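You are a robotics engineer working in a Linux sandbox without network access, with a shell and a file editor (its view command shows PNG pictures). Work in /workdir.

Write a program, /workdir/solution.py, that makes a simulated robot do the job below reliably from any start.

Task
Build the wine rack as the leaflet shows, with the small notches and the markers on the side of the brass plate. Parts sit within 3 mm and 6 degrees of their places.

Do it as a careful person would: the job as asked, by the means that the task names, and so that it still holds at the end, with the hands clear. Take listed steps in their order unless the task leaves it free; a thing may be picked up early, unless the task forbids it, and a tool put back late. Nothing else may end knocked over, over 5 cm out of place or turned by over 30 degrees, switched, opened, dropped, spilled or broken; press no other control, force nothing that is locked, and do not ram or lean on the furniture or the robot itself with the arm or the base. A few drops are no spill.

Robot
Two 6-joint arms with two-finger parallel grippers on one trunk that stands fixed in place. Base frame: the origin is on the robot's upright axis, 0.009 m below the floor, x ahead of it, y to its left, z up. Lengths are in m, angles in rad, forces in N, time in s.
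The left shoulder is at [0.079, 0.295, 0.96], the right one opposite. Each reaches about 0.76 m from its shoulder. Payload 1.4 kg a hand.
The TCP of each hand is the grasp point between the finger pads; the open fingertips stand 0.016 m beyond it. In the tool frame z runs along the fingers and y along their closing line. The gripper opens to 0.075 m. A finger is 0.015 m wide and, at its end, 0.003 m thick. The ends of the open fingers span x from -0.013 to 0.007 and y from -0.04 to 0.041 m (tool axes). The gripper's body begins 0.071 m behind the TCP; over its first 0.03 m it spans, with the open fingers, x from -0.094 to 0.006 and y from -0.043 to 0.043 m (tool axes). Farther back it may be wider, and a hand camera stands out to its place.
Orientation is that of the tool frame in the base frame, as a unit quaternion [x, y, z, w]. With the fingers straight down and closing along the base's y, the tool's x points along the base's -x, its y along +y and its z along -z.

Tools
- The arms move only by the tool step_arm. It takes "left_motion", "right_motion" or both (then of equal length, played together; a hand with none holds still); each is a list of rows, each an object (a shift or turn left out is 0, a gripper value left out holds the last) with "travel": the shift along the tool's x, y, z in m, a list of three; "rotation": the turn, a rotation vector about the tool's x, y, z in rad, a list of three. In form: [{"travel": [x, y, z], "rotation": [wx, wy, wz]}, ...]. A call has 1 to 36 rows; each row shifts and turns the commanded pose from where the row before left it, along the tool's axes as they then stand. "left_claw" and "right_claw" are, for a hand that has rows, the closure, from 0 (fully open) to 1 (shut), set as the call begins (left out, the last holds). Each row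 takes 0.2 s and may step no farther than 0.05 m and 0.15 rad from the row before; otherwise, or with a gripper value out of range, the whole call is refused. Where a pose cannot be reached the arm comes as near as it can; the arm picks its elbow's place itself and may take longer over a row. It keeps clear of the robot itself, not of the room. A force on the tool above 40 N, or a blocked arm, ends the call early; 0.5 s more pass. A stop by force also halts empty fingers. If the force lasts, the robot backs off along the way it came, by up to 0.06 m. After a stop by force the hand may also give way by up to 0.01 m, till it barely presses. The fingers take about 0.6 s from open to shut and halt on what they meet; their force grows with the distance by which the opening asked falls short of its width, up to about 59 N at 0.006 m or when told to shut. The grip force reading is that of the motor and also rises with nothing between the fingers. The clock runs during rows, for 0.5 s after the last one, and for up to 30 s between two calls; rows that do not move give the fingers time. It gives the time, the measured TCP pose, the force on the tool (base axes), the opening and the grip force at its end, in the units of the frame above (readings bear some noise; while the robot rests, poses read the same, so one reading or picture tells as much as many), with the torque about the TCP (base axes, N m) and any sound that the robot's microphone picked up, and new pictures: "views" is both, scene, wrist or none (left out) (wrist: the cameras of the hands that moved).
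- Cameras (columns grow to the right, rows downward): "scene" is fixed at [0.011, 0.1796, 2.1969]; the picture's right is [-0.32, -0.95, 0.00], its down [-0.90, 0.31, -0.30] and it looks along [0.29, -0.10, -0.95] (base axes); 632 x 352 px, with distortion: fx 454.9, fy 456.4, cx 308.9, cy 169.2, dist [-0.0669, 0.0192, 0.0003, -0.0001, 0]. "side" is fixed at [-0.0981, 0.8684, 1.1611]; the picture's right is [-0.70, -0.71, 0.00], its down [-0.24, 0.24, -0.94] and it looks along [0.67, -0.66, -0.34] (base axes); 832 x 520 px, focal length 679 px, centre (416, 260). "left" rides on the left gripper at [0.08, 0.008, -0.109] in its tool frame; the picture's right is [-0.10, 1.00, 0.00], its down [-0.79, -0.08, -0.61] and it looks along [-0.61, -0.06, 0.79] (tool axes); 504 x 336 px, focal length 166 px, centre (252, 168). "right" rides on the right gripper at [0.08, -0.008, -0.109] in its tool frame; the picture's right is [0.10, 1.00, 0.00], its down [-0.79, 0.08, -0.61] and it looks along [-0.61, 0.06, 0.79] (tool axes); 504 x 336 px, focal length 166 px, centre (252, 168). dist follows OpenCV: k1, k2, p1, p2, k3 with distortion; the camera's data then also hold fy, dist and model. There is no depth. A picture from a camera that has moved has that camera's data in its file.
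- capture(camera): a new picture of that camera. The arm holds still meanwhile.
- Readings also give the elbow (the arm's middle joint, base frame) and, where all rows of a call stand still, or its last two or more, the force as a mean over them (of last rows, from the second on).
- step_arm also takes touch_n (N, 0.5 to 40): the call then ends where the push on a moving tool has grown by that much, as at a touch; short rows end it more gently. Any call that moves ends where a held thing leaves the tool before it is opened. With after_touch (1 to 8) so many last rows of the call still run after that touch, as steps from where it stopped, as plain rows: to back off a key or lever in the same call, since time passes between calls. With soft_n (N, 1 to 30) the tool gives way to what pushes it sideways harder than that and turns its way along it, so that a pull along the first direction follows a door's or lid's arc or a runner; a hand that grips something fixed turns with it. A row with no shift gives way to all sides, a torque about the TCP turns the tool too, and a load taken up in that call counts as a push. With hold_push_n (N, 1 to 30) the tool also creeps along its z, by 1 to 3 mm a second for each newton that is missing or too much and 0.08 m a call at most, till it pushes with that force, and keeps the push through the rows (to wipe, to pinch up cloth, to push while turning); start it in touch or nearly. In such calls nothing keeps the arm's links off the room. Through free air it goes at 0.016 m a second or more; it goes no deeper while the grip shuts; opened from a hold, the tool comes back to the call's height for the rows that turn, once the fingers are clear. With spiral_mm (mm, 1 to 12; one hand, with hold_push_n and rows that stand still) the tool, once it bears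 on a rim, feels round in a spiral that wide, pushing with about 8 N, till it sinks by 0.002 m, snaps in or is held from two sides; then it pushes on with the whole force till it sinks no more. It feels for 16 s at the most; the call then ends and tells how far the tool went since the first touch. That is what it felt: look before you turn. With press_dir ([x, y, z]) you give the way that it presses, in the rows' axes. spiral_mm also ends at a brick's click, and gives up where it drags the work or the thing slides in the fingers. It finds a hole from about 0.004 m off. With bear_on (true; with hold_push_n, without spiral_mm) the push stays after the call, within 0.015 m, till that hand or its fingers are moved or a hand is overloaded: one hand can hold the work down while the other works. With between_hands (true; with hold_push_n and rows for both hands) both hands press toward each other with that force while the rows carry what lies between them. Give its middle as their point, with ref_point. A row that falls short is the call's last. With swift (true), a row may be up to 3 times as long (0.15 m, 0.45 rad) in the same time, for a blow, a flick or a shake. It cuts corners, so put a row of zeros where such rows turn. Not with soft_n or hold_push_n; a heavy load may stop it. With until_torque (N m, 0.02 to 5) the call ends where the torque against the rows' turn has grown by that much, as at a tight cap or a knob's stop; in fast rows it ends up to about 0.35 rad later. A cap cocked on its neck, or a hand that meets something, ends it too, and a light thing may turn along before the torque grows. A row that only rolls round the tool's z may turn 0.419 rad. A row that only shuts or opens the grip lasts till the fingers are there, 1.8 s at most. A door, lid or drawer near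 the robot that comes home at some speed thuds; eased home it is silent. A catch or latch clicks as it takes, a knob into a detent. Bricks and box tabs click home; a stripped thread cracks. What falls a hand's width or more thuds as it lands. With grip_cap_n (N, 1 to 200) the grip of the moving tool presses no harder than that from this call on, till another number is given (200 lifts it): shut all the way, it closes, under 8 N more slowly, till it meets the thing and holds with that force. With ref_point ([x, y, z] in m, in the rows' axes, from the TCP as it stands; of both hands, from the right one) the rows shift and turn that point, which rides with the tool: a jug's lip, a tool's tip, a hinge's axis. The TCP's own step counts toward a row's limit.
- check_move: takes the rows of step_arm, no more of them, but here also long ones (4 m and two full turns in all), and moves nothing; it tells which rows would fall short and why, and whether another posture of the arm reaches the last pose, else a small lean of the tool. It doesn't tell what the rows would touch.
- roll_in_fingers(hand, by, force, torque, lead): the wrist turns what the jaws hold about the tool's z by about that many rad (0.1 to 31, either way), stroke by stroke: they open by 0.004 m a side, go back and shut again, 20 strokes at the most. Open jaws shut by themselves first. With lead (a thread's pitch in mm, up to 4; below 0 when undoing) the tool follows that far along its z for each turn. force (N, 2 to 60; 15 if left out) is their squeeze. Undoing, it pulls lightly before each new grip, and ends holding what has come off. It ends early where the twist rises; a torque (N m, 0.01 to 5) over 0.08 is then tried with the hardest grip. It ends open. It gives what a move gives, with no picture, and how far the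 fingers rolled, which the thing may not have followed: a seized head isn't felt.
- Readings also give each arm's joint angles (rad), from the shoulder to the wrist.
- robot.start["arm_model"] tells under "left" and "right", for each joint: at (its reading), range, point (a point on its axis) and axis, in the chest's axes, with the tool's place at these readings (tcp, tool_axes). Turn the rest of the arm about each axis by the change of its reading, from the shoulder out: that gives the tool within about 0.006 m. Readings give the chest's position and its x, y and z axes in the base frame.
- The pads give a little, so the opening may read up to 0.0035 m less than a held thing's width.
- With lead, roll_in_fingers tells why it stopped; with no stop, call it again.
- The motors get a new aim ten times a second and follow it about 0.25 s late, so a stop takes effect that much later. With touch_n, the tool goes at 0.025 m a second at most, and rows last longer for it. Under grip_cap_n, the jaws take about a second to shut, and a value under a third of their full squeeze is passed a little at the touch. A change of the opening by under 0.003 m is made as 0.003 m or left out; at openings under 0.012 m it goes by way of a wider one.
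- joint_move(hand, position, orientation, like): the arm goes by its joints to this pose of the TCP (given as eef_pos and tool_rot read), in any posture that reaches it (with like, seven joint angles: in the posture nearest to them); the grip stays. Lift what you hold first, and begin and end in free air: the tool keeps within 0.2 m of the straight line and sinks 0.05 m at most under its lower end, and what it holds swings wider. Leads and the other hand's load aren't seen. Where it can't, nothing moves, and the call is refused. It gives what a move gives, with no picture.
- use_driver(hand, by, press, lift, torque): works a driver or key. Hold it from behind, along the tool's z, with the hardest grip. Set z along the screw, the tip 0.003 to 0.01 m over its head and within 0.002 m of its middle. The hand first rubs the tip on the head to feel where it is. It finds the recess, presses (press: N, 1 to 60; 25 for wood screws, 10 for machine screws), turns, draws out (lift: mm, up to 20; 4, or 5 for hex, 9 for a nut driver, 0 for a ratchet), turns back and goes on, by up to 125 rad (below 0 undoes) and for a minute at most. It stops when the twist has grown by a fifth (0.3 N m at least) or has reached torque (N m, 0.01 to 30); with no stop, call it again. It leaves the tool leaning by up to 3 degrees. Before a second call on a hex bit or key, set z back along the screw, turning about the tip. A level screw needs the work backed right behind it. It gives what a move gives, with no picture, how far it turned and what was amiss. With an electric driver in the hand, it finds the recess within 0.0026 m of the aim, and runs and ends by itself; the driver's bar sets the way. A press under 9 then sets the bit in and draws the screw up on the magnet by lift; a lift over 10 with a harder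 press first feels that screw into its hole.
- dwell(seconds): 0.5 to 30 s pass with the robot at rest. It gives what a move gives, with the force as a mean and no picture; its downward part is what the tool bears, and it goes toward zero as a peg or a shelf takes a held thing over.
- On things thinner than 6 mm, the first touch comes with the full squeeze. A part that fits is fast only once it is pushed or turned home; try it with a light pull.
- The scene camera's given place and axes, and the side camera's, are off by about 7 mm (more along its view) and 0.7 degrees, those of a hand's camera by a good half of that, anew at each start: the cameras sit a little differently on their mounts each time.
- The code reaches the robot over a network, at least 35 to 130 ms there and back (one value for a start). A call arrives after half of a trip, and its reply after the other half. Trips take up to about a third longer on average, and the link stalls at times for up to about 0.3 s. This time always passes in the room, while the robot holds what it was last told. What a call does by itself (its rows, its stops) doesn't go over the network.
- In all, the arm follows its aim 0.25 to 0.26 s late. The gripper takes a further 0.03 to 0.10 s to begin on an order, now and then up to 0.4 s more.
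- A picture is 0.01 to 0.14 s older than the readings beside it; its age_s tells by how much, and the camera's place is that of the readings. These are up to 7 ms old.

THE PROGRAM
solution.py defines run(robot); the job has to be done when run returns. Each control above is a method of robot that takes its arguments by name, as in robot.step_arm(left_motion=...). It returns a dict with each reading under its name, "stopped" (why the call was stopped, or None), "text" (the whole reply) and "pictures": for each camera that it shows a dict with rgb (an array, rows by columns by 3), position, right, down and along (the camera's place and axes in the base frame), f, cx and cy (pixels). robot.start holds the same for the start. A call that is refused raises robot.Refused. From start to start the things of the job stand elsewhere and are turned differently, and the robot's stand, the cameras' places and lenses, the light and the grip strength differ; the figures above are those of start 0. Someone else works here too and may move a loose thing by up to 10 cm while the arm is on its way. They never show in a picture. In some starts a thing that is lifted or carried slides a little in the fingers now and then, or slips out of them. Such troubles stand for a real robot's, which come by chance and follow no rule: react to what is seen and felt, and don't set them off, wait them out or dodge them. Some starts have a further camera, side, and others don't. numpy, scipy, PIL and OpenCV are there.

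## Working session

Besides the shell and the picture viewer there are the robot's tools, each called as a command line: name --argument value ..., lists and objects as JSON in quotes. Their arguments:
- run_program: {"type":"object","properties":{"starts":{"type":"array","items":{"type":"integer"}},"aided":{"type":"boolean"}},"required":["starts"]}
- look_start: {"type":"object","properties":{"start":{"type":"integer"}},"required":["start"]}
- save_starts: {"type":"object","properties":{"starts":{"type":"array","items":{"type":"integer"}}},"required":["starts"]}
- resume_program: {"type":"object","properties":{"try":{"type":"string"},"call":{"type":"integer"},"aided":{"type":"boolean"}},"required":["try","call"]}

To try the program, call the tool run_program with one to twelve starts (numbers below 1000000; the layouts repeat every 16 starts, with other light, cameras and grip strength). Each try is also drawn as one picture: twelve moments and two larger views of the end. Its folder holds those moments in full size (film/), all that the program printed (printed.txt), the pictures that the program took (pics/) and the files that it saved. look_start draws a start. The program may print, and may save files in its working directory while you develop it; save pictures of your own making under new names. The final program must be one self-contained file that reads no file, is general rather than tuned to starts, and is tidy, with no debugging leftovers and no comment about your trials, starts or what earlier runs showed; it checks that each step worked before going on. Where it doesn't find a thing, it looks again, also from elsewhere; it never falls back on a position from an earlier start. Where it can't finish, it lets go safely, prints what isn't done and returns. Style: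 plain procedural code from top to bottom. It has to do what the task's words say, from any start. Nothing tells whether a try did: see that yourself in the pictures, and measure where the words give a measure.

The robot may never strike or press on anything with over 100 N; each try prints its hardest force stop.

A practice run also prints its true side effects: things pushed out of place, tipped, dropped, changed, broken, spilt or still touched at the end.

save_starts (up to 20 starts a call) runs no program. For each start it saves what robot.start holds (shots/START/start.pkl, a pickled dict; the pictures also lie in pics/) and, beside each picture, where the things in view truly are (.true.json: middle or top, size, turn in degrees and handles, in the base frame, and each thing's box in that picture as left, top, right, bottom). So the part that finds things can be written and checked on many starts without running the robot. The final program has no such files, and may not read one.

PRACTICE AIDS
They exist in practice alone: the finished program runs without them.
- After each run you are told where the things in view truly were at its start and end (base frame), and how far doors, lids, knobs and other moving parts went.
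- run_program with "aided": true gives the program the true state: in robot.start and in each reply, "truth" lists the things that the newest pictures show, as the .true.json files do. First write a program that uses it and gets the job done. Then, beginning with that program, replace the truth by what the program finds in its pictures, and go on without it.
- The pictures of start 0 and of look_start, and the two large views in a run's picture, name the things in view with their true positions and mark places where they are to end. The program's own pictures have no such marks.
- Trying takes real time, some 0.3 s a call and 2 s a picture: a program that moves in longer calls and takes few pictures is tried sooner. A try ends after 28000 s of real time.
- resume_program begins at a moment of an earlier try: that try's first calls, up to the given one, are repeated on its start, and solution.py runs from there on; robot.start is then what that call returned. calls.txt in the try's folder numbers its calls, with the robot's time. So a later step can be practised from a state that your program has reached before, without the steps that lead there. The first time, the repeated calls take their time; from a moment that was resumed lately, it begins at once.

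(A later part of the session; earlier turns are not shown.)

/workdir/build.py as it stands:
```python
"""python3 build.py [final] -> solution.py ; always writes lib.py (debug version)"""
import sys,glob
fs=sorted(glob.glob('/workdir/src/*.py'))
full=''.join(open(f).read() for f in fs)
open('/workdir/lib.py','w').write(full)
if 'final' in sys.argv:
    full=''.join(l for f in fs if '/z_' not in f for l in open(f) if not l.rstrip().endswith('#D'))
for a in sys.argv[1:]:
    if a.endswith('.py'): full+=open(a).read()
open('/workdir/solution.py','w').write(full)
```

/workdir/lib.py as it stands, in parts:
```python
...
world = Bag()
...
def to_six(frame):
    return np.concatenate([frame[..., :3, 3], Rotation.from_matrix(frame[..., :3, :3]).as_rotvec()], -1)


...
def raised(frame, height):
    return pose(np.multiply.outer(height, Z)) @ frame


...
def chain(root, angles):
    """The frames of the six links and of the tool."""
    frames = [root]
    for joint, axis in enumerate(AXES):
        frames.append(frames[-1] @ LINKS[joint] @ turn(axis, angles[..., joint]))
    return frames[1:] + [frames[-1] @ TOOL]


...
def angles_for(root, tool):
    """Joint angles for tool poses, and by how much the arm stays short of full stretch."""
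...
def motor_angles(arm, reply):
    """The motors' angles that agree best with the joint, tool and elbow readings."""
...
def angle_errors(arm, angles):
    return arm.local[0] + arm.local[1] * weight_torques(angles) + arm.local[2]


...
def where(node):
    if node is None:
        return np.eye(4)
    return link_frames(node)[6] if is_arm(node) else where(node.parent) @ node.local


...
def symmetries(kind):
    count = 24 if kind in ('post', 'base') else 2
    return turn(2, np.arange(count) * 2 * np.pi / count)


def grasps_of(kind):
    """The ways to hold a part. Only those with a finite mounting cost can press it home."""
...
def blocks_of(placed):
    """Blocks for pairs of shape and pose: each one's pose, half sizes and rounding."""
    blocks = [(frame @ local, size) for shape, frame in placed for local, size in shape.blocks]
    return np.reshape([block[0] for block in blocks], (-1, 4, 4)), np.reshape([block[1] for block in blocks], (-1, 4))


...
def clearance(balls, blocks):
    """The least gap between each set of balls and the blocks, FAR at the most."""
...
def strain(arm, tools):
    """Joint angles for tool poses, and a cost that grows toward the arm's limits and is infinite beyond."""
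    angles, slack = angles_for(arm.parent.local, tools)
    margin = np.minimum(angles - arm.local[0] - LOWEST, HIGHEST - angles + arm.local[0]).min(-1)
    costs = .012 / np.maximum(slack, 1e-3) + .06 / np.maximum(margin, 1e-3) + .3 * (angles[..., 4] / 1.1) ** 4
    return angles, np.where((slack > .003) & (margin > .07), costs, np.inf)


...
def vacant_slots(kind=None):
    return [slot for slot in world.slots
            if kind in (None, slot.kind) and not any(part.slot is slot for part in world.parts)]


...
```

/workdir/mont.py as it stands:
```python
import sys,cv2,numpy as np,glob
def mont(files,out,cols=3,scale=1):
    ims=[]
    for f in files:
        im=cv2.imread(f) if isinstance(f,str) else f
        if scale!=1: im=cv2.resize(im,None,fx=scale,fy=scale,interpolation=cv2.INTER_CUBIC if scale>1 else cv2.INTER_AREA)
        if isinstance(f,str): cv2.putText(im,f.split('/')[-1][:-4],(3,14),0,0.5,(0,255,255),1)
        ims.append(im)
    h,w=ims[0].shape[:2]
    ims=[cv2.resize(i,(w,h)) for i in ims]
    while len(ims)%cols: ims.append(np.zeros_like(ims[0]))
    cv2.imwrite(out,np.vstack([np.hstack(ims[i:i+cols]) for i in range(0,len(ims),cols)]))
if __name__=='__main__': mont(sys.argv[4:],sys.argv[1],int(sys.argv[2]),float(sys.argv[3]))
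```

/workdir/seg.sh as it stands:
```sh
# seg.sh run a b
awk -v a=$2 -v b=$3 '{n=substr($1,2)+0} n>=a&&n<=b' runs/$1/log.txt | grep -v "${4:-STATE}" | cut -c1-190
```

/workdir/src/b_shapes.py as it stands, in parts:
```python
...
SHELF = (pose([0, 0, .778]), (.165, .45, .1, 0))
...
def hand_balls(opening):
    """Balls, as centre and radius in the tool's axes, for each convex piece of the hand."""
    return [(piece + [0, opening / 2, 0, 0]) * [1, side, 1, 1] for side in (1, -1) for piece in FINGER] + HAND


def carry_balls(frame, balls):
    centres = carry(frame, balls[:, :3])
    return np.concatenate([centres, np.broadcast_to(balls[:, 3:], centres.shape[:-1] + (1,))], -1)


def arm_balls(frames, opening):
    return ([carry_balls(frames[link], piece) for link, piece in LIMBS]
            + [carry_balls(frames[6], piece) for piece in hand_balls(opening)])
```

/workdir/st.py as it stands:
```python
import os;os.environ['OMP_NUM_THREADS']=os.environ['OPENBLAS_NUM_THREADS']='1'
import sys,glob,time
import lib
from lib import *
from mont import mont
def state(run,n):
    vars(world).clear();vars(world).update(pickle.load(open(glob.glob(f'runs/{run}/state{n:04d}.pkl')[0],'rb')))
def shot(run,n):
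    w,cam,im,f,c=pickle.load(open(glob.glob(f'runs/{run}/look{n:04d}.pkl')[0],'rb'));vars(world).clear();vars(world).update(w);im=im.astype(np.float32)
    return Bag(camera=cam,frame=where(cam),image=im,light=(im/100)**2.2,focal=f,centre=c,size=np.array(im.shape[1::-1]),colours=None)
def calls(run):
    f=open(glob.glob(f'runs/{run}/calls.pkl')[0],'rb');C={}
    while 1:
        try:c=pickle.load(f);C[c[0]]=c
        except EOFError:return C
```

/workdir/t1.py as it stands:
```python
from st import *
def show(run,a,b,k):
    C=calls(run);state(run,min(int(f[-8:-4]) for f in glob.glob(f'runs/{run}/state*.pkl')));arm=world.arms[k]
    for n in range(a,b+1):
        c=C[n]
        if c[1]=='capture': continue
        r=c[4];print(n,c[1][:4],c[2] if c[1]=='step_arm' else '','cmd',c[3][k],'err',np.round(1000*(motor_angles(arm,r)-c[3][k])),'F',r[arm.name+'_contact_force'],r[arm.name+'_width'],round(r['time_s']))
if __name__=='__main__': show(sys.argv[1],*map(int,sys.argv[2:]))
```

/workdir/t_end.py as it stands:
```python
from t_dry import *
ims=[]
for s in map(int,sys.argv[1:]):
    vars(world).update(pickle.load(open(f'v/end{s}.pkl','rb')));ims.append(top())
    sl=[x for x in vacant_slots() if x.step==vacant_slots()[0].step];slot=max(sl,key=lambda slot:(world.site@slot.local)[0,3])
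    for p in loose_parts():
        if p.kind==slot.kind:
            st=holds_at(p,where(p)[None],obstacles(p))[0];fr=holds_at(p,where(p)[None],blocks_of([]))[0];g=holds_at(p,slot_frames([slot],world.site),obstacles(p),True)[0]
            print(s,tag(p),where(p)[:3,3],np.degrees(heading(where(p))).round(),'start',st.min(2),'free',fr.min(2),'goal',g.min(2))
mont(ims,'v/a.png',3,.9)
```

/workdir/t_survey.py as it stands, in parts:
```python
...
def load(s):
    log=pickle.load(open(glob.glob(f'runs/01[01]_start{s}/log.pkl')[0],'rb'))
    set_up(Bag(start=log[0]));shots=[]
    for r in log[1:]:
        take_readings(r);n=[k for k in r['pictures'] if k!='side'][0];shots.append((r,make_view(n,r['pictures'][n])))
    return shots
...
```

View /workdir/v/a.png

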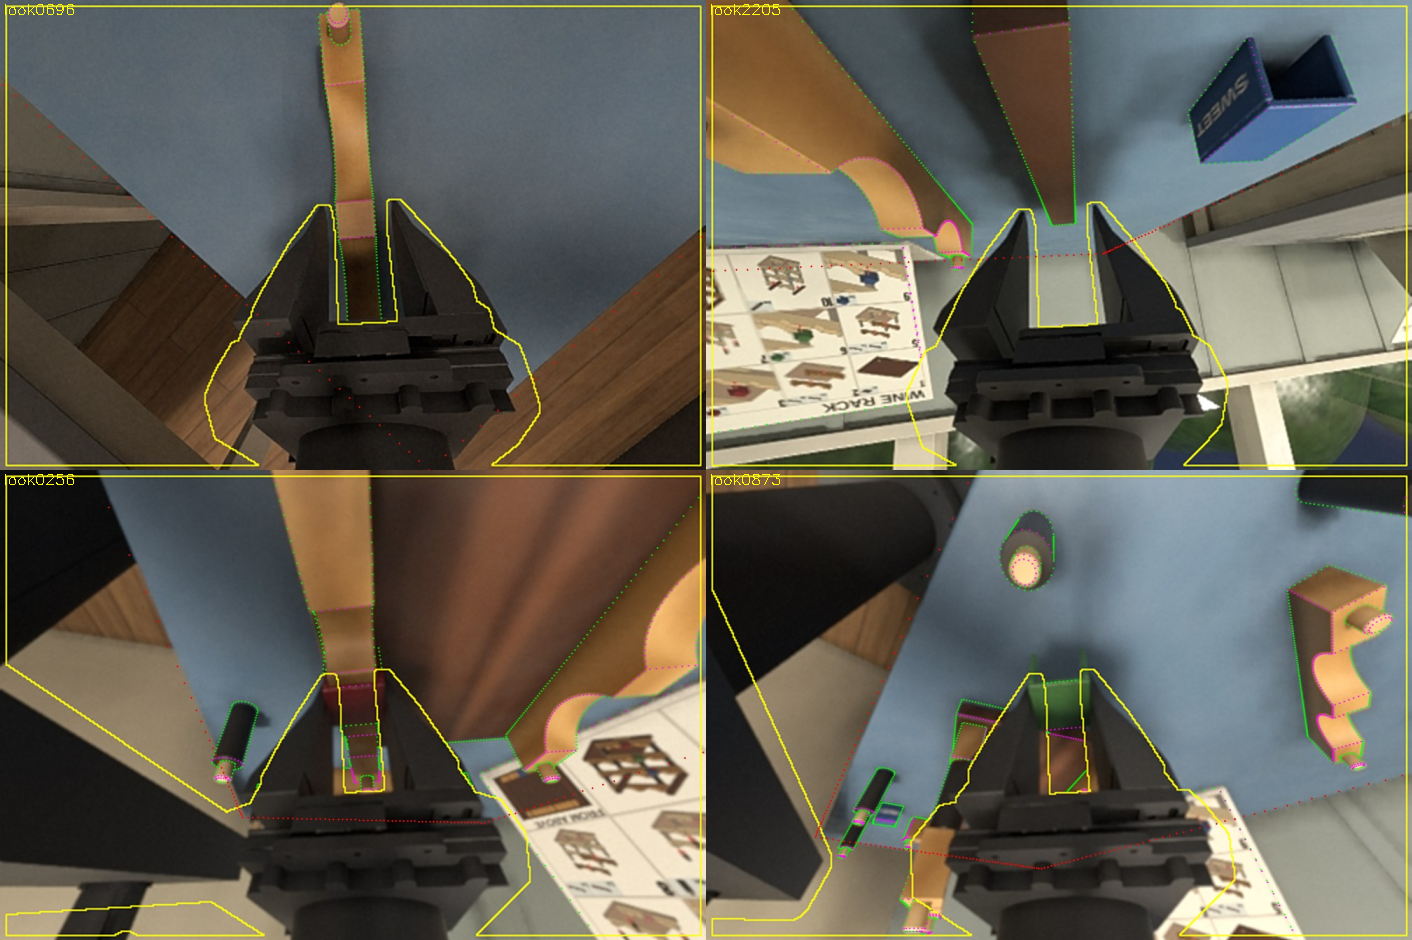

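```bash
cd /workdir && for s in 16 23 24 17; do awk '/MOVE/{p=($3~/red|gree|blue/ && $5=="slot")} p||/MOUNTED (red|gree|blue)/' runs/017_start$s/log.txt | grep -E "above|nodded|pressed|MOUNTED" | cut -c1-70; done | head -60; python3 - <<'E'
import re,glob,numpy as np
A=[[],[],[]]
for f in glob.glob('/workdir/runs/017*/log.txt'):
    k=0
    for l in open(f):
        if 'settle' in l: A[min(k,2)].append(float(l.split()[2]));k+=1
        else: k=0
for a in A: print(len(a),np.percentile(a,[50,90,99,100]).round(1),np.sort(a)[-8:])
E
```

```text
[298] above [ -1.4  -1.3  32.  -12.9  13.   -1.1]
[299] nodded [ 0.9  1.1 23.   2.1 -4.9 -2.9]
[300] pressed 3 [ 2.3  0.7 12.1 -1.7 -5.6 -2.9]
[303] pressed 6 [ 2.6  0.1  0.1 -2.8 -7.2  0.6]
[308] MOUNTED red18 [ 3.4 -0.1  0.1 -1.9 -1.2  0.3] 0.6569
[521] above [  1.2   0.9  30.9  17.9 -13.7  -2.3]
[522] nodded [-0.2 -0.3 22.5 -4.2  4.5 -2.1]
[523] pressed 3 [ -3.   -2.3  10.2 -12.2  15.2   1.1]
[557] above [ 0.7  0.7 29.3 12.4 -7.9 -1.3]
[558] nodded [-0.  -0.9 21.5 -7.7  8.8 -2.6]
[559] pressed 3 [ -3.5  -2.3   9.4 -13.9  19.2   0.4]
[562] pressed 6 [-4.7 -0.4  0.5  3.4  8.8  4.4]
[567] MOUNTED gree19 [-4.3 -0.2  0.1  3.1  0.6  1.8] 0.633
[815] above [ 0.8  0.2 32.9  8.8 10.6 -3.2]
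[816] nodded [ 0.2  0.6 23.9 -4.4 -3.6 -3.3]
[817] pressed 3 [  3.8  -0.4   4.4 -18.7 -38.8  -4.8]
[820] pressed 6 [-1.4  0.8  0.1 -1.3  0.2 -0.6]
[825] MOUNTED blue20 [-2.4  0.5  0.  -2.  -0.5  0.7] 0.9376
[334] above [ 0.8  2.  30.2 12.8 -9.  -2.4]
[335] nodded [-0.7 -0.6 21.8 -3.   5.  -4.7]
[336] pressed 3 [-2.6 -1.1  9.5 -1.2  9.8 -1.6]
[339] pressed 6 [-4.7 -0.1  0.   2.6 11.   0.8]
[344] MOUNTED red18 [-3.5 -0.   0.   0.3  0.7 -1. ] 0.7642
[557] above [-0.4  0.3 29.2 -8.7  7.7 -4. ]
[558] nodded [-0.1  1.4 22.9  4.4 -5.4 -6.5]
[559] pressed 3 [  2.    3.3  10.2  11.  -13.2  -1.2]
[562] pressed 6 [  2.2   0.4  -0.5  -0.9 -10.2   0.7]
[567] MOUNTED gree19 [ 2.3  0.2  0.  -2.1 -0.7 -1. ] 0.7615
[862] above [-0.6 -0.2 28.5 -7.  -2.2 -0.8]
[864] nodded [ 0.1 -0.1 20.   6.7  9.   1.7]
[865] pressed 3 [-5.2  1.5  3.  24.8 41.4 -8.4]
[868] pressed 6 [-1.9  0.3 -0.1  3.9  2.4 -0.6]
[873] MOUNTED blue20 [ 0.1  0.1  0.   0.7  1.7 -0.8] 0.9161
[257] above [  1.7   1.1  32.9   3.7 -15.3   2. ]
[259] nodded [-2.8 -0.1 20.  -2.  13.3  1.1]
[260] pressed 3 [-11.5  -0.    4.7  -0.3  34.7  -0.3]
[263] pressed 6 [-7.1  0.3  0.5  1.5 15.4  0.3]
[268] MOUNTED red18 [-6.9  0.1  0.2  0.9  1.5  1. ] 0.7862
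[470] above [ 0.3  0.3 31.5 -4.2 11.7 -2.2]
[472] nodded [  2.3   0.2  17.3   1.9 -19.6  -2. ]
[473] pressed 3 [  6.3  -0.9   4.8   5.7 -32.3  -0.1]
[476] pressed 6 [ 2.4 -0.3 -0.4 -1.3 -6.5  1.5]
[481] MOUNTED gree19 [ 2.8  0.2  0.  -2.9 -0.3  1.4] 0.8064
[697] above [ 0.2  0.1 34.2 -2.7 22.3 -3. ]
[699] nodded [ -1.3   0.   16.6   6.1 -16.7  -3.5]
[700] pressed 3 [  4.9   0.6   1.9   8.  -48.3   3.1]
[703] pressed 6 [-0.  -0.3  0.4 -1.9  3.8  5.6]
[708] MOUNTED blue20 [-1.5  0.1  0.1 -1.2  1.5  2.3] 0.9109
[265] above [  0.2  -1.3  31.2 -11.1  -7.5   1.4]
[266] nodded [-2.   0.6 23.6  4.2  3.   0.1]
[267] pressed 3 [-4.1  1.3  8.3 14.3 11.7 -2.5]
[270] pressed 6 [ -4.2  -0.    0.2   7.7  12.9 -11.2]
[275] MOUNTED red18 [-4.5 -0.4  0.1  4.8  1.6 -3.8] 0.7626
[484] above [ 0.1  0.  31.6 13.4  8.1 -1.8]
[487] nodded [ 0.3  2.  24.9  2.3 -3.3 -3.6]
[488] pressed 3 [-0.4  9.  24.  41.   5.3 -2. ]
[489] pressed 7 [  5.8  -5.2   0.9 -24.7 -31.    2.1]
[492] pressed 6 [ 3.8  0.2 -0.2 -4.2 -8.7 -5.8]
[497] MOUNTED gree19 [ 5.1  0.2  0.  -3.7 -1.5 -3. ] 0.8937
662 [ 2.5  5.   7.9 10.8] [ 7.8  8.   8.2  8.3  8.4  8.4  8.8 10.8]
360 [ 1.8  3.3  9.  11.9] [ 6.   6.4  7.2  7.5 11.1 11.3 11.9 11.9]
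181 [ 2.3 11.2 12.3 12.4] [11.9 11.9 11.9 12.1 12.2 12.3 12.4 12.4]
```

```bash
cd /workdir && cat t_site.py && python3 build.py && cp runs/017_start17/state0617.pkl v/end117.pkl && cp runs/017_start18/state0920.pkl v/end118.pkl && python3 t_end.py 117 27 118; grep -h "^\[[0-9]*\] site" runs/017*/log.txt | cut -c1-260
```

```text
from t_col import *
def prep(s):
    shots=restore(s);world.slots,world.reserved=rack_slots(),blocks_of([])
    for a in world.arms: a.sag=np.zeros(6)
    for t in world.things: t.misses=t.failures=0
    if sum(brass_votes(v) for v in up_to_date([v for r,v in shots]))<0: world.base.local=world.base.local@turn(2,np.pi)
def top(extra=[]):
    im=np.full((330,560,3),255,np.uint8);uv=lambda p:np.int32(np.c_[280-p[:,1]*370,345-p[:,0]*370])
    f,h=world.table.edge;cv2.polylines(im,[uv(carry(where(world.table)@f,CORNERS[[0,1,3,2]]*[*h,0]))],True,(200,150,100))
    cols=[(128,128,128),(255,200,100),(0,160,255),(150,230,255),(30,60,130),(0,0,0),(0,0,255),(0,200,0),(255,0,0),(200,200,200)]
    for t in found_things(): cv2.fillConvexPoly(im,cv2.convexHull(uv(carry(where(t),t.shape.edges[:,:3]))),cols[t.shape.colour])
    for f in extra: cv2.polylines(im,[uv(carry(f,CORNERS[[0,1,3,2]]*[.13,.1,0]))],False,(255,0,255),2)
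    for a in world.arms: cv2.circle(im,tuple(uv(a.shoulder[None,:3,3])[0].tolist()),int(.49*370),(0,200,0))
    return im
if __name__=='__main__':
  ims=[]
  for s in range(16,32):
    prep(s);t=time.time();S=choose_site();print(s,f'{time.time()-t:.0f}s',S[:2,3],np.degrees(heading(S)).round(),DBG.lines[-1].split(']')[-2]);ims.append(top([S]))
  mont(ims,'v/a.png',4,.85)
117 bott6 [0.494 0.358 0.737] -171.0 start [[0.272   inf]] free [[0.272   inf]] goal [[inf inf]]
27 bott7 [0.56  0.325 0.742] 174.0 start [[0.273   inf]] free [[0.273   inf]] goal [[  inf 1.093]]
118 neck3 [ 0.665 -0.109  0.741] 179.0 start [[  inf 0.733]] free [[2.629 0.574]] goal [[0.521 0.714]]
[36] site [ 0.558  0.145  0.729  0.    -0.001 -1.409] [ 0.39   0.125  0.729  0.     0.    -1.409] 3.943 [0.8 0.8 0.7 0.5 0.6 0.5 0.7 0.5 0.6 0.7 0.5 0.6 0.6 0.8 0.7 0.9 0.9 0.5 0.7]
[36] site [ 0.58   0.065  0.736  0.    -0.001 -1.328] [ 0.405  0.025  0.736  0.     0.    -1.328] 4.251 [0.7 0.8 0.7 0.5 0.6 0.5 0.7 0.4 0.6 0.8 0.5 0.6 0.6 0.8 0.7 0.9 0.9 0.5 0.6]
[36] site [ 0.583  0.11   0.743  0.    -0.001 -1.55 ] [ 0.435  0.075  0.743  0.     0.    -1.55 ] 4.6 [0.8 0.9 0.7 0.5 0.6 0.6 0.7 0.5 0.7 0.7 0.6 0.7 0.6 0.8 0.8 1.1 0.9 0.5 0.8]
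[36] site [ 0.476 -0.016  0.733 -0.    -0.001 -1.702] [ 0.405 -0.     0.733  0.     0.    -1.309] 2.852 [0.7 0.8 0.7 0.5 0.5 0.5 0.7 0.4 0.5 0.8 0.5 0.6 0.6 0.7 0.6 0.7 0.9 0.5 0.6]
[36] site [ 0.604  0.078  0.744  0.    -0.001 -1.48 ] [ 0.435  0.1    0.744  0.     0.    -1.48 ] 5.329 [0.8 0.9 0.7 0.5 0.6 0.5 0.8 0.5 0.7 0.7 0.6 0.7 0.6 0.9 0.8 1.6 0.9 0.5 0.8]
[36] site [ 0.455 -0.089  0.745  0.    -0.001 -1.658] [ 0.39  -0.05   0.745  0.     0.    -1.134] 3.437 [0.6 0.8 0.7 0.5 0.6 0.5 0.6 0.3 0.6 0.7 0.6 0.6 0.6 0.7 0.6 1.  1.  0.7 0.5]
```

View /workdir/v/a.png

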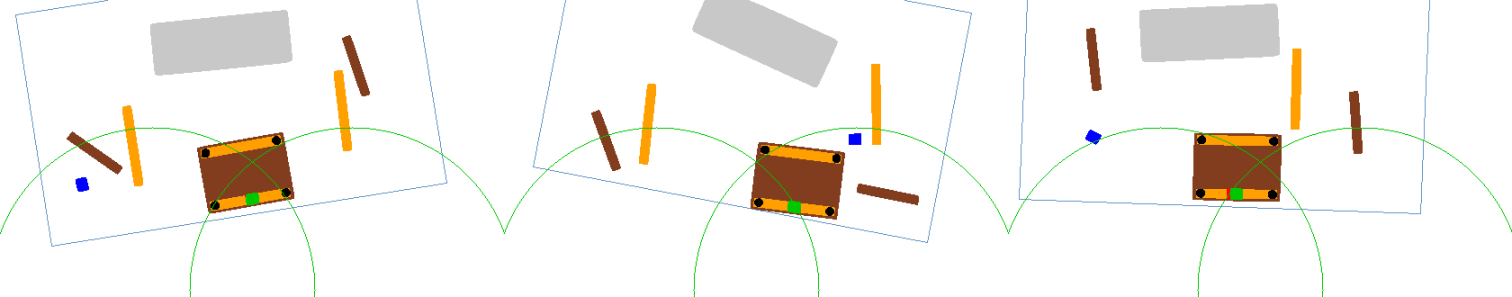

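```bash
cd /workdir && python3 - <<'E'
from st import *
for f in ('v/end117.pkl','v/end27.pkl'):
    vars(world).update(pickle.load(open(f,'rb')))
    slot=[s for s in vacant_slots() if s.kind=='bottle rail'][0];G=[g for g in grasps_of(slot.kind) if np.isfinite(g.mounting)]
    tools=world.site@slot.local@symmetries(slot.kind)[:,None]@np.array([g.local for g in G])
    print(to_six(world.site))
    for a in world.arms:
        print(a.name,a.local[0],a.parent.local[:3,3])
        for h in (0,.039):
            q,sl=angles_for(a.parent.local,raised(tools,h));c=strain(a,raised(tools,h))[1]
            for k in range(2):
                if np.isfinite(strain(a,tools[k])[1]).any():
                    print(h,k,'slack',np.round(1000*sl[k]),'\n   J4',(q[k,:,3]-a.local[0,3]).round(2),'\n   J6',(q[k,:,5]-a.local[0,5]).round(2),'\n   c',c[k].round(1))
for kind in ('bottle rail','top bar','post','red marker'):
    sh=world.shapes[kind];B=blocks_of([(sh,np.eye(4))]);print(kind)
    for g in grasps_of(kind):
        P=[carry_balls(g.local,p) for p in hand_balls(.042)]
        print(f'({np.degrees(np.arcsin(-g.local[2,0])):.0f}: {1000*min(clearance(p,B) for p in P[4:]):.0f},{1000*(P[0][:,2]-P[0][:,3]).min():.0f},{1000*min((p[:,2]-p[:,3]).min() for p in P[4:]):.0f})',end=' ')
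    print()
E
```

```text
[ 0.413  0.019  0.737 -0.001 -0.001 -1.392]
left [ 0.002  0.006  0.004  0.027 -0.015 -0.066] [0.068 0.299 0.958]
0 0 slack [-145. -135. -123. -109.  -94.  -77.  -59.  -40.  -20.    1.   23.] 
   J4 [ 0.69  0.6   0.52  0.43  0.36  0.28  0.21  0.14  0.07 -0.07 -0.39] 
   J6 [-0.42 -0.48 -0.54 -0.59 -0.64 -0.68 -0.71 -0.74 -0.75 -0.77 -0.77] 
   c [inf inf inf inf inf inf inf inf inf inf 0.7]
0.039 0 slack [-156. -147. -137. -124. -110.  -95.  -78.  -60.  -40.  -20.    1.] 
   J4 [ 0.75  0.66  0.57  0.49  0.41  0.34  0.27  0.2   0.13  0.06 -0.09] 
   J6 [-0.42 -0.48 -0.54 -0.59 -0.64 -0.68 -0.71 -0.74 -0.76 -0.77 -0.77] 
   c [inf inf inf inf inf inf inf inf inf inf inf]
right [-0.002  0.006 -0.006 -0.048 -0.001  0.074] [ 0.046 -0.298  0.961]
0 0 slack [  14.    2.  -10.  -23.  -36.  -50.  -64.  -78.  -92. -106. -120.] 
   J4 [-0.28 -0.07  0.08  0.13  0.18  0.23  0.28  0.33  0.39  0.46  0.53] 
   J6 [-1.92 -1.92 -1.92 -1.94 -1.96 -1.99 -2.03 -2.07 -2.12 -2.18 -2.25] 
   c [1.5 inf inf inf inf inf inf inf inf inf inf]
0.039 0 slack [  -1.  -14.  -27.  -41.  -54.  -68.  -82.  -96. -110. -124. -137.] 
   J4 [0.03 0.09 0.14 0.19 0.24 0.29 0.34 0.39 0.45 0.51 0.59] 
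   J6 [-1.92 -1.91 -1.92 -1.94 -1.96 -1.99 -2.03 -2.07 -2.12 -2.18 -2.25] 
   c [inf inf inf inf inf inf inf inf inf inf inf]
[ 0.39  -0.125  0.742  0.    -0.001 -1.694]
left [ 0.002 -0.01   0.001 -0.013  0.033 -0.019] [0.058 0.3   0.961]
right [-0.004 -0.001 -0.01  -0.082  0.034  0.049] [ 0.042 -0.297  0.959]
0 0 slack [ 98.  86.  73.  60.  47.  33.  18.   4. -10. -24. -38.] 
   J4 [-0.52 -0.42 -0.32 -0.22 -0.12  0.    0.14  0.34  0.52  0.59  0.67] 
   J6 [-1.84 -1.85 -1.87 -1.9  -1.93 -1.97 -2.01 -2.07 -2.13 -2.19 -2.27] 
   c [0.5 0.5 0.6 0.7 inf inf inf inf inf inf inf]
0 1 slack [-78. -70. -61. -51. -40. -29. -17.  -4.   9.  23.  37.] 
   J4 [ 0.76  0.68  0.6   0.54  0.48  0.42  0.37  0.33  0.09 -0.06 -0.19] 
   J6 [0.59 0.68 0.75 0.81 0.87 0.91 0.96 0.99 1.03 1.06 1.08] 
   c [inf inf inf inf inf inf inf inf inf inf 0.8]
0.039 0 slack [ 80.  67.  53.  39.  25.  10.  -4. -18. -31. -45. -57.] 
   J4 [-0.37 -0.27 -0.16 -0.05  0.07  0.23  0.48  0.53  0.59  0.65  0.73] 
   J6 [-1.84 -1.85 -1.87 -1.9  -1.93 -1.97 -2.01 -2.07 -2.12 -2.19 -2.27] 
   c [0.6 0.6 0.8 inf inf inf inf inf inf inf inf]
0.039 1 slack [-90. -84. -77. -68. -59. -48. -37. -25. -13.   0.  14.] 
   J4 [0.83 0.74 0.67 0.6  0.54 0.48 0.43 0.39 0.35 0.27 0.03] 
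   J6 [0.59 0.68 0.75 0.81 0.87 0.91 0.96 1.   1.03 1.06 1.08] 
   c [inf inf inf inf inf inf inf inf inf inf inf]
bottle rail
(-48: -18,6,3) (-40: -17,10,19) (-32: -11,9,34) (-24: -4,9,49) (-16: 11,10,63) (-8: 25,11,76) (0: 39,12,88) (8: 40,11,88) (16: 40,11,87) (24: 27,12,78) (32: 15,12,59) (40: 9,13,39) (48: 6,14,19) (0: 40,12,88) (12: 35,11,88) (24: 30,12,78) (36: 25,13,50) (48: 23,14,19) (42: 40,18,40) (45: 40,19,32) (48: 40,19,24) (51: 40,19,16) (54: 40,20,8) 
top bar
(-48: -5,-6,-9) (-40: 6,-1,8) (-32: 14,-1,24) (-24: 24,-0,39) (-16: 36,1,54) (-8: 40,1,67) (0: 40,2,79) (8: 40,2,79) (16: 40,2,77) (24: 40,2,69) (32: 40,2,49) (40: 40,2,28) (0: 40,2,79) (10: 40,2,79) (20: 40,2,76) (30: 40,2,54) (40: 40,2,28) (30: 40,4,56) (33: 40,4,49) (36: 40,4,41) (39: 40,4,33) (42: 40,4,25) (45: 40,4,17) (48: 40,4,9) 
post
(-48: 40,18,15) (-40: 37,22,31) (-32: 34,21,46) (-24: 31,21,61) (-16: 30,22,75) (-8: 29,23,88) (0: 28,24,100) (8: 28,23,100) (16: 29,23,99) (24: 29,24,90) (32: 31,24,71) (40: 34,25,51) (48: 36,26,31) (56: 39,27,10) (64: 40,29,-11) (-90: 40,-35,-61) (-70: 40,-12,-28) (75: 40,28,-42) (90: 40,28,-78) 
red marker
(-48: 40,-1,-4) (-40: 40,3,12) (-32: 40,2,27) (-24: 40,2,42) (-16: 40,3,56) (-8: 40,4,69) (0: 40,5,81) (8: 40,4,81) (16: 40,4,80) (24: 40,5,71) (32: 40,5,52) (40: 40,6,32) (48: 40,7,12) (-48: 40,2,-1) (-36: 40,6,22) (-24: 40,5,45) (-12: 40,6,66) (0: 40,8,84) (12: 40,7,84) (24: 40,8,74) (36: 40,9,46) (48: 40,10,15) 
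```

```bash
cd /workdir && python3 - <<'E'
from st import *
S=blocks_of([(Bag(blocks=[SHELF]),np.eye(4))])
rows=[]
for d in sorted(glob.glob('runs/017_start*'))+['runs/013_start16']:
    run=d[5:];C=calls(run);ns=sorted(int(f[-8:-4]) for f in glob.glob(d+'/state*.pkl'));state(run,ns[-1])
    for n,c in C.items():
        if c[1]!='step_arm': continue
        for k,a in enumerate(world.arms):
            bad="robot's body" in c[4]['text'] and a.name+' hand out' in c[4]['text']
            q=motor_angles(a,c[4]) if bad else c[3][k]
            g=[clearance(p,S) for p in arm_balls(chain(a.shoulder,q),c[4][a.name+'_width'])[2:]]
            t=[clearance(p,S) for p in arm_balls(chain(a.parent.local,q+angle_errors(a,q)),c[4][a.name+'_width'])[2:]]
            if bad or min(g)<.012: rows.append((run[-2:],n,bad,np.round(1000*np.array(g)).astype(int).tolist(),round(1000*min(t))))
    T=[c[4]['truth'] for c in C.values() if c[4].get('truth')]
    last={}
    for t in T:
        for x in t: last[x.get('id',x['name'])]=x
    if run.endswith('24'): print(list(last.values())[0])
    b=[x for x in last.values() if 'base' in x['name']][0]
    for col in ('red','green'):
        m=[x for x in last.values() if col in x['name']][0];p=[p for p in world.parts if p.kind.startswith(col)][0]
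        if p.slot: print(run,col,np.round(1000*(np.array(m['middle'])-b['middle'])@where(world.base)[:3,0],1),np.round(1000*p.local[0,3],1))
for r in rows[:40]: print(r)
E
```

```text
Traceback (most recent call last):
  File "<stdin>", line 22, in <module>
KeyError: 'middle'
```

```bash
cd /workdir && cat > t2.py <<'E'
from st import *
S=blocks_of([(Bag(blocks=[SHELF]),np.eye(4))])
rows=[]
for d in sorted(glob.glob('runs/017_start*')):
    run=d[5:];C=calls(run);ns=sorted(int(f[-8:-4]) for f in glob.glob(d+'/state*.pkl'));state(run,ns[-1])
    for n,c in C.items():
        if c[1]!='step_arm': continue
        for k,a in enumerate(world.arms):
            bad="robot's body" in c[4]['text'] and a.name+' hand out' in c[4]['text']
            q=motor_angles(a,c[4]) if bad else c[3][k]
            g=[clearance(p,S) for p in arm_balls(chain(a.shoulder,q),c[4][a.name+'_width'])[2:]]
            t=[clearance(p,S) for p in arm_balls(chain(a.parent.local,q+angle_errors(a,q)),c[4][a.name+'_width'])[2:]]
            if bad or min(g)<.012: rows.append((run[-2:],n,bad,np.round(1000*np.array(g)).astype(int).tolist(),round(1000*min(t))))
    T=[c[4]['truth'] for c in C.values() if c[4].get('truth')]
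print(T[-1][0])
for r in rows[:30]: print(r)
E
python3 t2.py
```

```text
{'name': 'wine rack base', 'centre': [0.388, -0.056, 0.761], 'size': [0.26, 0.2, 0.036], 'yaw': -69.0, 'tilt': 0, 'foot_top_z': [0.743, 0.779]}
('17', 174, False, [40, 40, 40, 40, 40, 40, 40, 12], 8)
('17', 175, False, [40, 40, 40, 40, 40, 40, 40, 12], 8)
('17', 176, False, [40, 40, 40, 40, 40, 40, 40, 12], 8)
('17', 179, False, [40, 40, 40, 40, 40, 40, 40, 12], 8)
('17', 180, False, [40, 40, 40, 40, 40, 40, 40, 11], 7)
('21', 147, False, [40, 40, 40, 40, 40, 40, 40, 11], 25)
('21', 1026, False, [40, 40, 40, 7, 17, 25, 40, 25], 21)
('21', 1029, True, [40, 40, 40, -2, -4, -3, 39, 10], 12)
('21', 1030, False, [40, 40, 40, 7, 17, 25, 40, 25], 21)
('21', 1031, False, [40, 40, 40, 7, 17, 25, 40, 25], 21)
('21', 1034, False, [40, 40, 40, 1, 0, -1, 40, 13], 15)
('21', 1035, False, [40, 40, 40, 4, 2, -1, 40, 16], 18)
('21', 1036, False, [40, 40, 40, 4, 2, -1, 38, 16], 18)
('21', 1039, True, [40, 40, 40, 3, 1, -3, 34, 15], 17)
('21', 1040, False, [40, 40, 40, 8, 13, 21, 40, 25], 23)
('21', 1074, False, [40, 32, 40, 11, 29, 35, 40, 40], 18)
('21', 1077, False, [40, 32, 40, 12, 29, 32, 40, 40], 19)
('21', 1116, False, [40, 40, 40, 9, 16, 23, 40, 19], 22)
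('21', 1119, True, [40, 40, 40, -3, -5, -7, 36, 10], 10)
('21', 1120, False, [40, 40, 40, 8, 16, 22, 40, 18], 21)
('21', 1121, False, [40, 40, 40, 8, 17, 25, 40, 26], 22)
('21', 1124, False, [40, 40, 40, 2, 0, -2, 40, 15], 15)
('21', 1125, False, [40, 40, 40, 3, 2, -3, 36, 16], 17)
('21', 1128, True, [40, 40, 40, 2, 0, -5, 32, 15], 15)
('21', 1129, True, [40, 40, 40, 2, 0, -4, 32, 15], 15)
('21', 1130, False, [40, 40, 40, 8, 14, 22, 40, 24], 22)
('21', 1133, False, [40, 40, 40, 4, 3, -1, 39, 16], 17)
('21', 1136, True, [40, 40, 40, 2, 0, -4, 32, 14], 15)
('21', 1137, False, [40, 40, 40, 8, 14, 22, 40, 25], 22)
('21', 1138, False, [40, 40, 40, 7, 15, 24, 40, 40], 23)
```

```bash
cd /workdir && cat > t_slip.py <<'E'
import re,glob,sys,numpy as np
for f in sorted(glob.glob(f'/workdir/runs/{sys.argv[1]}*/log.txt')):
    last=None;out=[]
    for l in open(f):
        if ' grip ' in l: last=None
        m=re.match(r'\[(\d+)\]    held (\w+) s(\d+) m(\S+) t(\S+) \[(.*?)\] \[(.*?)\]',l)
        if m:
            p=np.array(m[6].split(),float);z=np.array(m[7].split(),float)
            if last is not None and (np.linalg.norm(p-last[0])>1.8 or np.linalg.norm(z-last[1])>.03): out.append(f'{m[1]}:{m[2]} {np.linalg.norm(p-last[0]):.1f}mm {np.degrees(np.linalg.norm(z-last[1])):.1f}d')
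            last=p,z
    print(f[14:-8],len(out),' | '.join(out[:12]))
E
python3 t_slip.py 017; grep -h -E "nodded|pressed" runs/017_start2[34]/log.txt | awk '{printf "%s ", $0; if(NR%2==0)print ""}' | tr -s ' ' | sed -n '1,22p' | cut -c1-150
```

```text
017_start16 0 
017_start17 0 
017_start18 2 280:red18 2.9mm 14.9d | 506:red18 14.4mm 12.9d
017_start21 4 877:gree19 4.3mm 3.7d | 880:gree19 2.0mm 2.5d | 1326:blue20 7.6mm 2.7d | 1329:blue20 8.8mm 0.6d
017_start23 0 
017_start24 4 176:bott5 6.2mm 2.0d | 220:neck3 6.1mm 0.7d | 398:bott6 3.1mm 0.9d | 412:bott6 3.2mm 0.2d
[270] nodded [-0.8 -0.3 10.9 -0.9 2.5 -0.5] [271] pressed 3 [-0.8 0.2 -0.8 2.5 2.2 2. ] 
[274] pressed 6 [-0.5 0.1 -0.7 -2.5 -3.8 3.8] [302] nodded [ 0.3 1.1 11.6 2.8 2.4 -3. ] 
[303] pressed 3 [-1.2 0.6 -0.1 1.6 3.6 -0.2] [306] pressed 6 [-1. 0.8 -0.2 3.6 0.4 -0.7] 
[335] nodded [-0.7 -0.6 21.8 -3. 5. -4.7] [336] pressed 3 [-2.6 -1.1 9.5 -1.2 9.8 -1.6] 
[339] pressed 6 [-4.7 -0.1 0. 2.6 11. 0.8] [364] nodded [ 0. 0.3 10.3 4.4 -3.1 0.1] 
[365] pressed 3 [ 0.1 0.5 -1.1 6.3 -1.2 -4.1] [368] pressed 6 [-0.5 0.2 -0.3 3.4 3.2 -6.7] 
[395] nodded [ 0.5 -0.2 11.9 0.1 -3.3 1.5] [396] pressed 3 [ 0.1 0.9 -0.4 3.6 3.2 -3.2] 
[399] pressed 6 [-0.9 0.3 -0.3 4. 4.9 -1.5] [432] nodded [ 0.8 -0.4 10.5 -5.6 0. -4.4] 
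[433] pressed 3 [ 1.1 -1.1 0.2 2. -3.6 -2.7] [436] pressed 6 [ 0.9 0.1 0. 4.2 -2.6 -0.5] 
[460] nodded [-0.1 -0. 11. -1.8 5.7 -0.7] [461] pressed 3 [-0.4 -0.5 -0.1 -3.9 5.4 -3.8] 
[464] pressed 6 [-0.4 -1. -0.5 -2. 3.9 -0.9] [491] nodded [ 0.5 1. 7.6 10.6 -9.4 0.4] 
[492] pressed 3 [-0.1 -0.2 -0.4 0.4 -6.1 -3. ] [495] pressed 6 [-0.4 -0. -0.5 -3.4 -3.8 -2.3] 
[525] nodded [-1.4 1. 8. 8.7 9.7 -0.7] [526] pressed 3 [-2.7 0.1 1.3 2.1 9.6 -0.7] 
[529] pressed 6 [ 0. -0.3 -0.6 -10. 4.7 -0.8] [558] nodded [-0.1 1.4 22.9 4.4 -5.4 -6.5] 
[559] pressed 3 [ 2. 3.3 10.2 11. -13.2 -1.2] [562] pressed 6 [ 2.2 0.4 -0.5 -0.9 -10.2 0.7] 
[587] nodded [ 0.3 0.3 10.9 0.4 -3. -2. ] [588] pressed 3 [ 1.5 -0.8 -0.5 1.4 -9.9 1.9] 
[591] pressed 6 [ 0. 0.7 -0.5 1.7 -0.8 1. ] [617] nodded [ 0.7 0.2 11.9 -0.7 -4.3 -2.1] 
[618] pressed 3 [ 0.8 -0.5 0.6 -7.7 -2.3 -2.7] [621] pressed 6 [ 0.2 -0.2 0.9 1.3 4.4 -2.1] 
[646] nodded [-1.2 -0.6 8. 9.3 1.7 -0.8] [647] pressed 3 [-2.1 1.1 0.7 13.1 8.2 -1. ] 
[650] pressed 6 [-0.1 -1.2 -0.2 -8.5 -2.3 -1.1] [675] nodded [-0.9 -0. 10.7 8.7 -3.5 -2.2] 
[676] pressed 3 [ 0.6 0.7 0.2 5.6 -7.7 -1.2] [679] pressed 6 [ 0.1 0.4 0.5 -1.8 0.7 -5. ] 
[748] nodded [ -1.3 -5.9 17.4 -25.6 6.3 -0.5] [749] pressed 3 [ 0.4 -7.5 16.7 -72. -2.9 -8.3] 
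```

```bash
cd /workdir && sh seg.sh 017_start23 720 797 | tr -s ' ' | cut -c1-100 | grep -v doubt | head -64; python3 t1.py 017_start23 745 750 0; sh seg.sh 017_start21 686 692 | tr -s ' '; sh seg.sh 017_start21 1091 1097 | tr -s ' '
```

```text
[720] settle 11.1 [ 6. -38. 4. -6. 4. 5.] [ 8. -35. -11. 15. 5. -2.]
[721] settle 11.2 [ 6. -33. -7. 5. 4. 3.] [ 9. -35. -10. 13. 6. -0.]
[722] settle 11.1 [ 6. -31. -9. 6. 8. 2.] [ 11. -35. -11. 15. 7. 0.]
[723] settle 10.9 [ 6. -37. 4. -9. 6. -4.] [ 12. -35. -14. 16. 9. 1.]
[724] settle 10.8 [ 6. -33. -3. -1. 6. -2.] [ 14. -35. -13. 14. 11. 0.]
[725] settle 10.6 [ 5. -30. -8. 5. 4. -2.] [ 15. -35. -13. 14. 12. -0.]
[726] settle 10.6 [ 4. -31. -9. 5. 6. 0.] [ 17. -35. -15. 15. 13. -1.]
[727] settle 10.3 [ 4. -37. 5. -11. 4. -3.] [ 18. -35. -18. 16. 14. -1.]
[728] grip bott6 0.0237
[731] held bott6 s101 m0.80 t0.85 [-19.4 0.2 38.3] [ 0.546 -0.007 -0.838]
[734] held bott6 s91 m0.80 t0.85 [-18.9 0.3 38.2] [ 0.555 -0.008 -0.832]
[735] settle 5 [ -8. -12. 24. -12. 9. -6.] [ 7. -14. -7. 5. 6. -1.]
[736] settle 1.6 [-3. 6. -8. 1. 3. 0.] [ 3. -21. 7. -2. 11. -4.]
[738] held bott6 s90 m0.83 t0.84 [-18.4 0.3 38.6] [ 0.555 -0.008 -0.832]
[739] settle 1.3 [-1. -1. 1. -0. -1. -3.] [ 2. -19. 4. -1. 12. -4.]
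[740] settle 2.1 [-2. 3. -3. -4. -2. -1.] [ 1. -19. 5. -1. 12. -5.]
[741] settle 2.1 [-2. 1. -1. -6. -2. -3.] [ 1. -18. 3. -3. 11. -5.]
[742] settle 3 [-4. -5. 8. -2. -3. 4.] [ 0. -18. 3. -4. 10. -6.]
[743] settle 1.9 [-2. -5. 9. -5. -1. -0.] [ -1. -19. 5. -5. 10. -5.]
[744] settle 2.7 [-4. -8. 13. -4. -1. 4.] [ -1. -20. 7. -6. 9. -5.]
[745] settle 1.3 [-1. 3. -5. -0. -3. -1.] [ -2. -22. 11. -7. 9. -4.]
[745] above [ -1. -0.5 19.8 -15.2 6.2 -2. ]
[748] nodded [ -1.3 -5.9 17.4 -25.6 6.3 -0.5]
[749] pressed 3 [ 0.4 -7.5 16.7 -72. -2.9 -8.3]
[750] pressed 7 [ 1.5 -11.4 12.3 -84.6 -30.8 -14. ]
[750] BLOCKED 0
[752] settle 2.5 [ 0. -10. 19. -5. 1. 0.] [ -2. -21. 9. -7. 8. -4.]
[754] held bott6 s90 m0.83 t0.83 [-18.2 0.4 38.8] [ 0.557 -0.007 -0.831]
[755] settle 1.3 [ 1. -3. 4. -2. 5. 4.] [ -2. -27. 20. -10. 9. -4.]
[756] settle 1.8 [ 0. 6. -11. 4. 3. 2.] [ -2. -28. 22. -11. 11. -2.]
[757] settle 1.7 [ 1. 9. -16. 8. 3. -2.] [ -2. -26. 18. -10. 12. -2.]
[758] settle 1.3 [ 1. -4. 7. -1. 1. 0.] [ -1. -24. 14. -7. 13. -2.]
[758] above [ 0.7 1.2 19.3 -11.4 1.5 1.1]
[761] nodded [ -0.6 -4.5 17.7 -22.8 4.2 0.5]
[762] pressed 3 [ 0.5 -10.8 16.3 -77.6 -5. -8.3]
[763] pressed 7 [ 3.2 -11.6 12.3 -92. -29.8 -12.9]
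[763] BLOCKED 1
[765] settle 1.2 [ 0. 3. -3. 1. 4. 0.] [ -1. -25. 16. -8. 13. -2.]
[767] held bott6 s89 m0.81 t0.84 [-17.7 0.4 38.9] [ 0.558 -0.007 -0.83 ]
[768] settle 1.1 [ 0. -3. 3. 2. 2. 1.] [ -1. -23. 14. -7. 16. -2.]
[768] above [ -1.2 1. 19.5 -11.5 0.4 1. ]
[771] nodded [ -1.9 -8.7 17.9 -31.9 2.7 2.1]
[772] pressed 3 [ 0.6 -11.4 17.1 -80.6 -2. -8. ]
[773] pressed 7 [ 3.1 -16.4 12.3 -109.6 -29.1 -15.4]
[773] BLOCKED 2
[775] settle 2.2 [ 2. -2. 6. -11. 2. -5.] [ -1. -24. 16. -6. 17. -1.]
[777] held bott6 s88 m0.82 t0.84 [-17.1 0.4 39.3] [ 0.554 -0.007 -0.832]
[777] above [ 1. -1.2 19.1 -20.9 5.2 -1.5]
[780] nodded [ -1.3 -8.1 17.4 -36.7 8.9 -3.1]
[781] pressed 3 [ 0.5 -9.9 15.7 -68.3 -8.4 -7.5]
[782] pressed 7 [ 2.8 1.5 -0. 4.5 -28.8 -1.9]
[785] held bott6 s84 m0.84 t0.84 [-16.6 0.4 39.6] [ 0.551 -0.006 -0.835]
[785] pressed 6 [ 1.8 1.7 1.6 -1.6 -21.4 2.9]
[788] held bott6 s84 m0.86 t0.85 [-16.4 0.4 39.9] [ 0.547 -0.006 -0.837]
[788] pressed 10 [ 1.3 1.8 1.3 -1.5 -19. 0.9]
[791] held bott6 s85 m0.88 t0.84 [-16.2 0.4 40.2] [ 0.545 -0.005 -0.839]
[791] pressed 15 [ 1. 1.6 1.1 -0.7 -16.2 0.5]
[794] held bott6 s85 m0.89 t0.85 [-16.1 0.4 40.5] [ 0.543 -0.005 -0.84 ]
[794] pressed 20 [ 1.4 1.6 0.4 -0.6 -13.3 3.2]
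745 step {} cmd [-0.141  0.699 -0.62  -0.224 -0.577  1.913] err [ -3. -19.   6.  -7.   6.  -5.] F [0.6, 1.0, 3.8] 0.0237 1829
746 step {} cmd [-0.141  0.742 -0.62  -0.224 -0.577  1.913] err [ -2. -59.   4.  -8.   6.  -5.] F [-5.7, 0.6, 4.5] 0.0237 1830
747 step {} cmd [-0.141  0.756 -0.62  -0.224 -0.577  1.913] err [ -2. -65.  -7.  -8.   8.  -5.] F [-7.4, 0.3, 5.8] 0.0237 1832
748 step {} cmd [-0.141  0.776 -0.62  -0.224 -0.577  1.913] err [ -2. -82.  -6. -19.   8.  -5.] F [-6.5, 0.1, 8.6] 0.0237 1833
749 step {} cmd [-0.141  0.721 -0.559 -0.253 -0.539  1.913] err [ -3. -69.   1. -56. -13. -15.] F [-4.5, -0.7, 6.5] 0.0237 1838
750 step {} cmd [-0.141  0.744 -0.544 -0.231 -0.491  1.911] err [ -9. -77. -35. -75. -31. -19.] F [3.9, -1.2, 13.7] 0.0237 1842
[687] held post13 s39 m0.85 t0.62 [16.3 -0. 36.4] [-0.407 0. -0.913]
[688] settle 1.1 [ 1. 3. -3. -2. -1. -2.] [-2. -1. 3. 1. -0. 2.]
[688] above [ 2.1 2. 18.8 6.9 -12. -0.6]
[690] nodded [ 0.1 1.2 12. 0.6 -0.1 -0.1]
[691] pressed 3 [-0.4 2.6 12. 5.2 -9. 2.7]
[692] pressed 7 [-0.7 1.7 10.6 6.3 -7. 1.3]
[692] BLOCKED 0
[1091] held post10 s23 m0.85 t0.53 [-15.2 0.1 36.7] [ 0.403 0.002 -0.915]
[1092] settle 0.5 [ 2. -5. 5. -4. -5. -3.] [ 0. -0. 9. -3. -4. -2.]
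[1092] above [ 0.2 -0.5 18.5 -18.5 -12.8 -0.5]
[1095] nodded [ 1.9 1.3 12.5 12.4 -1.5 -0.9]
[1096] pressed 3 [ 1.2 2.2 12.1 7.7 -22.3 0.1]
[1097] pressed 7 [ 1.1 2.2 11.1 6.9 -18.2 0.4]
[1097] BLOCKED 0
```

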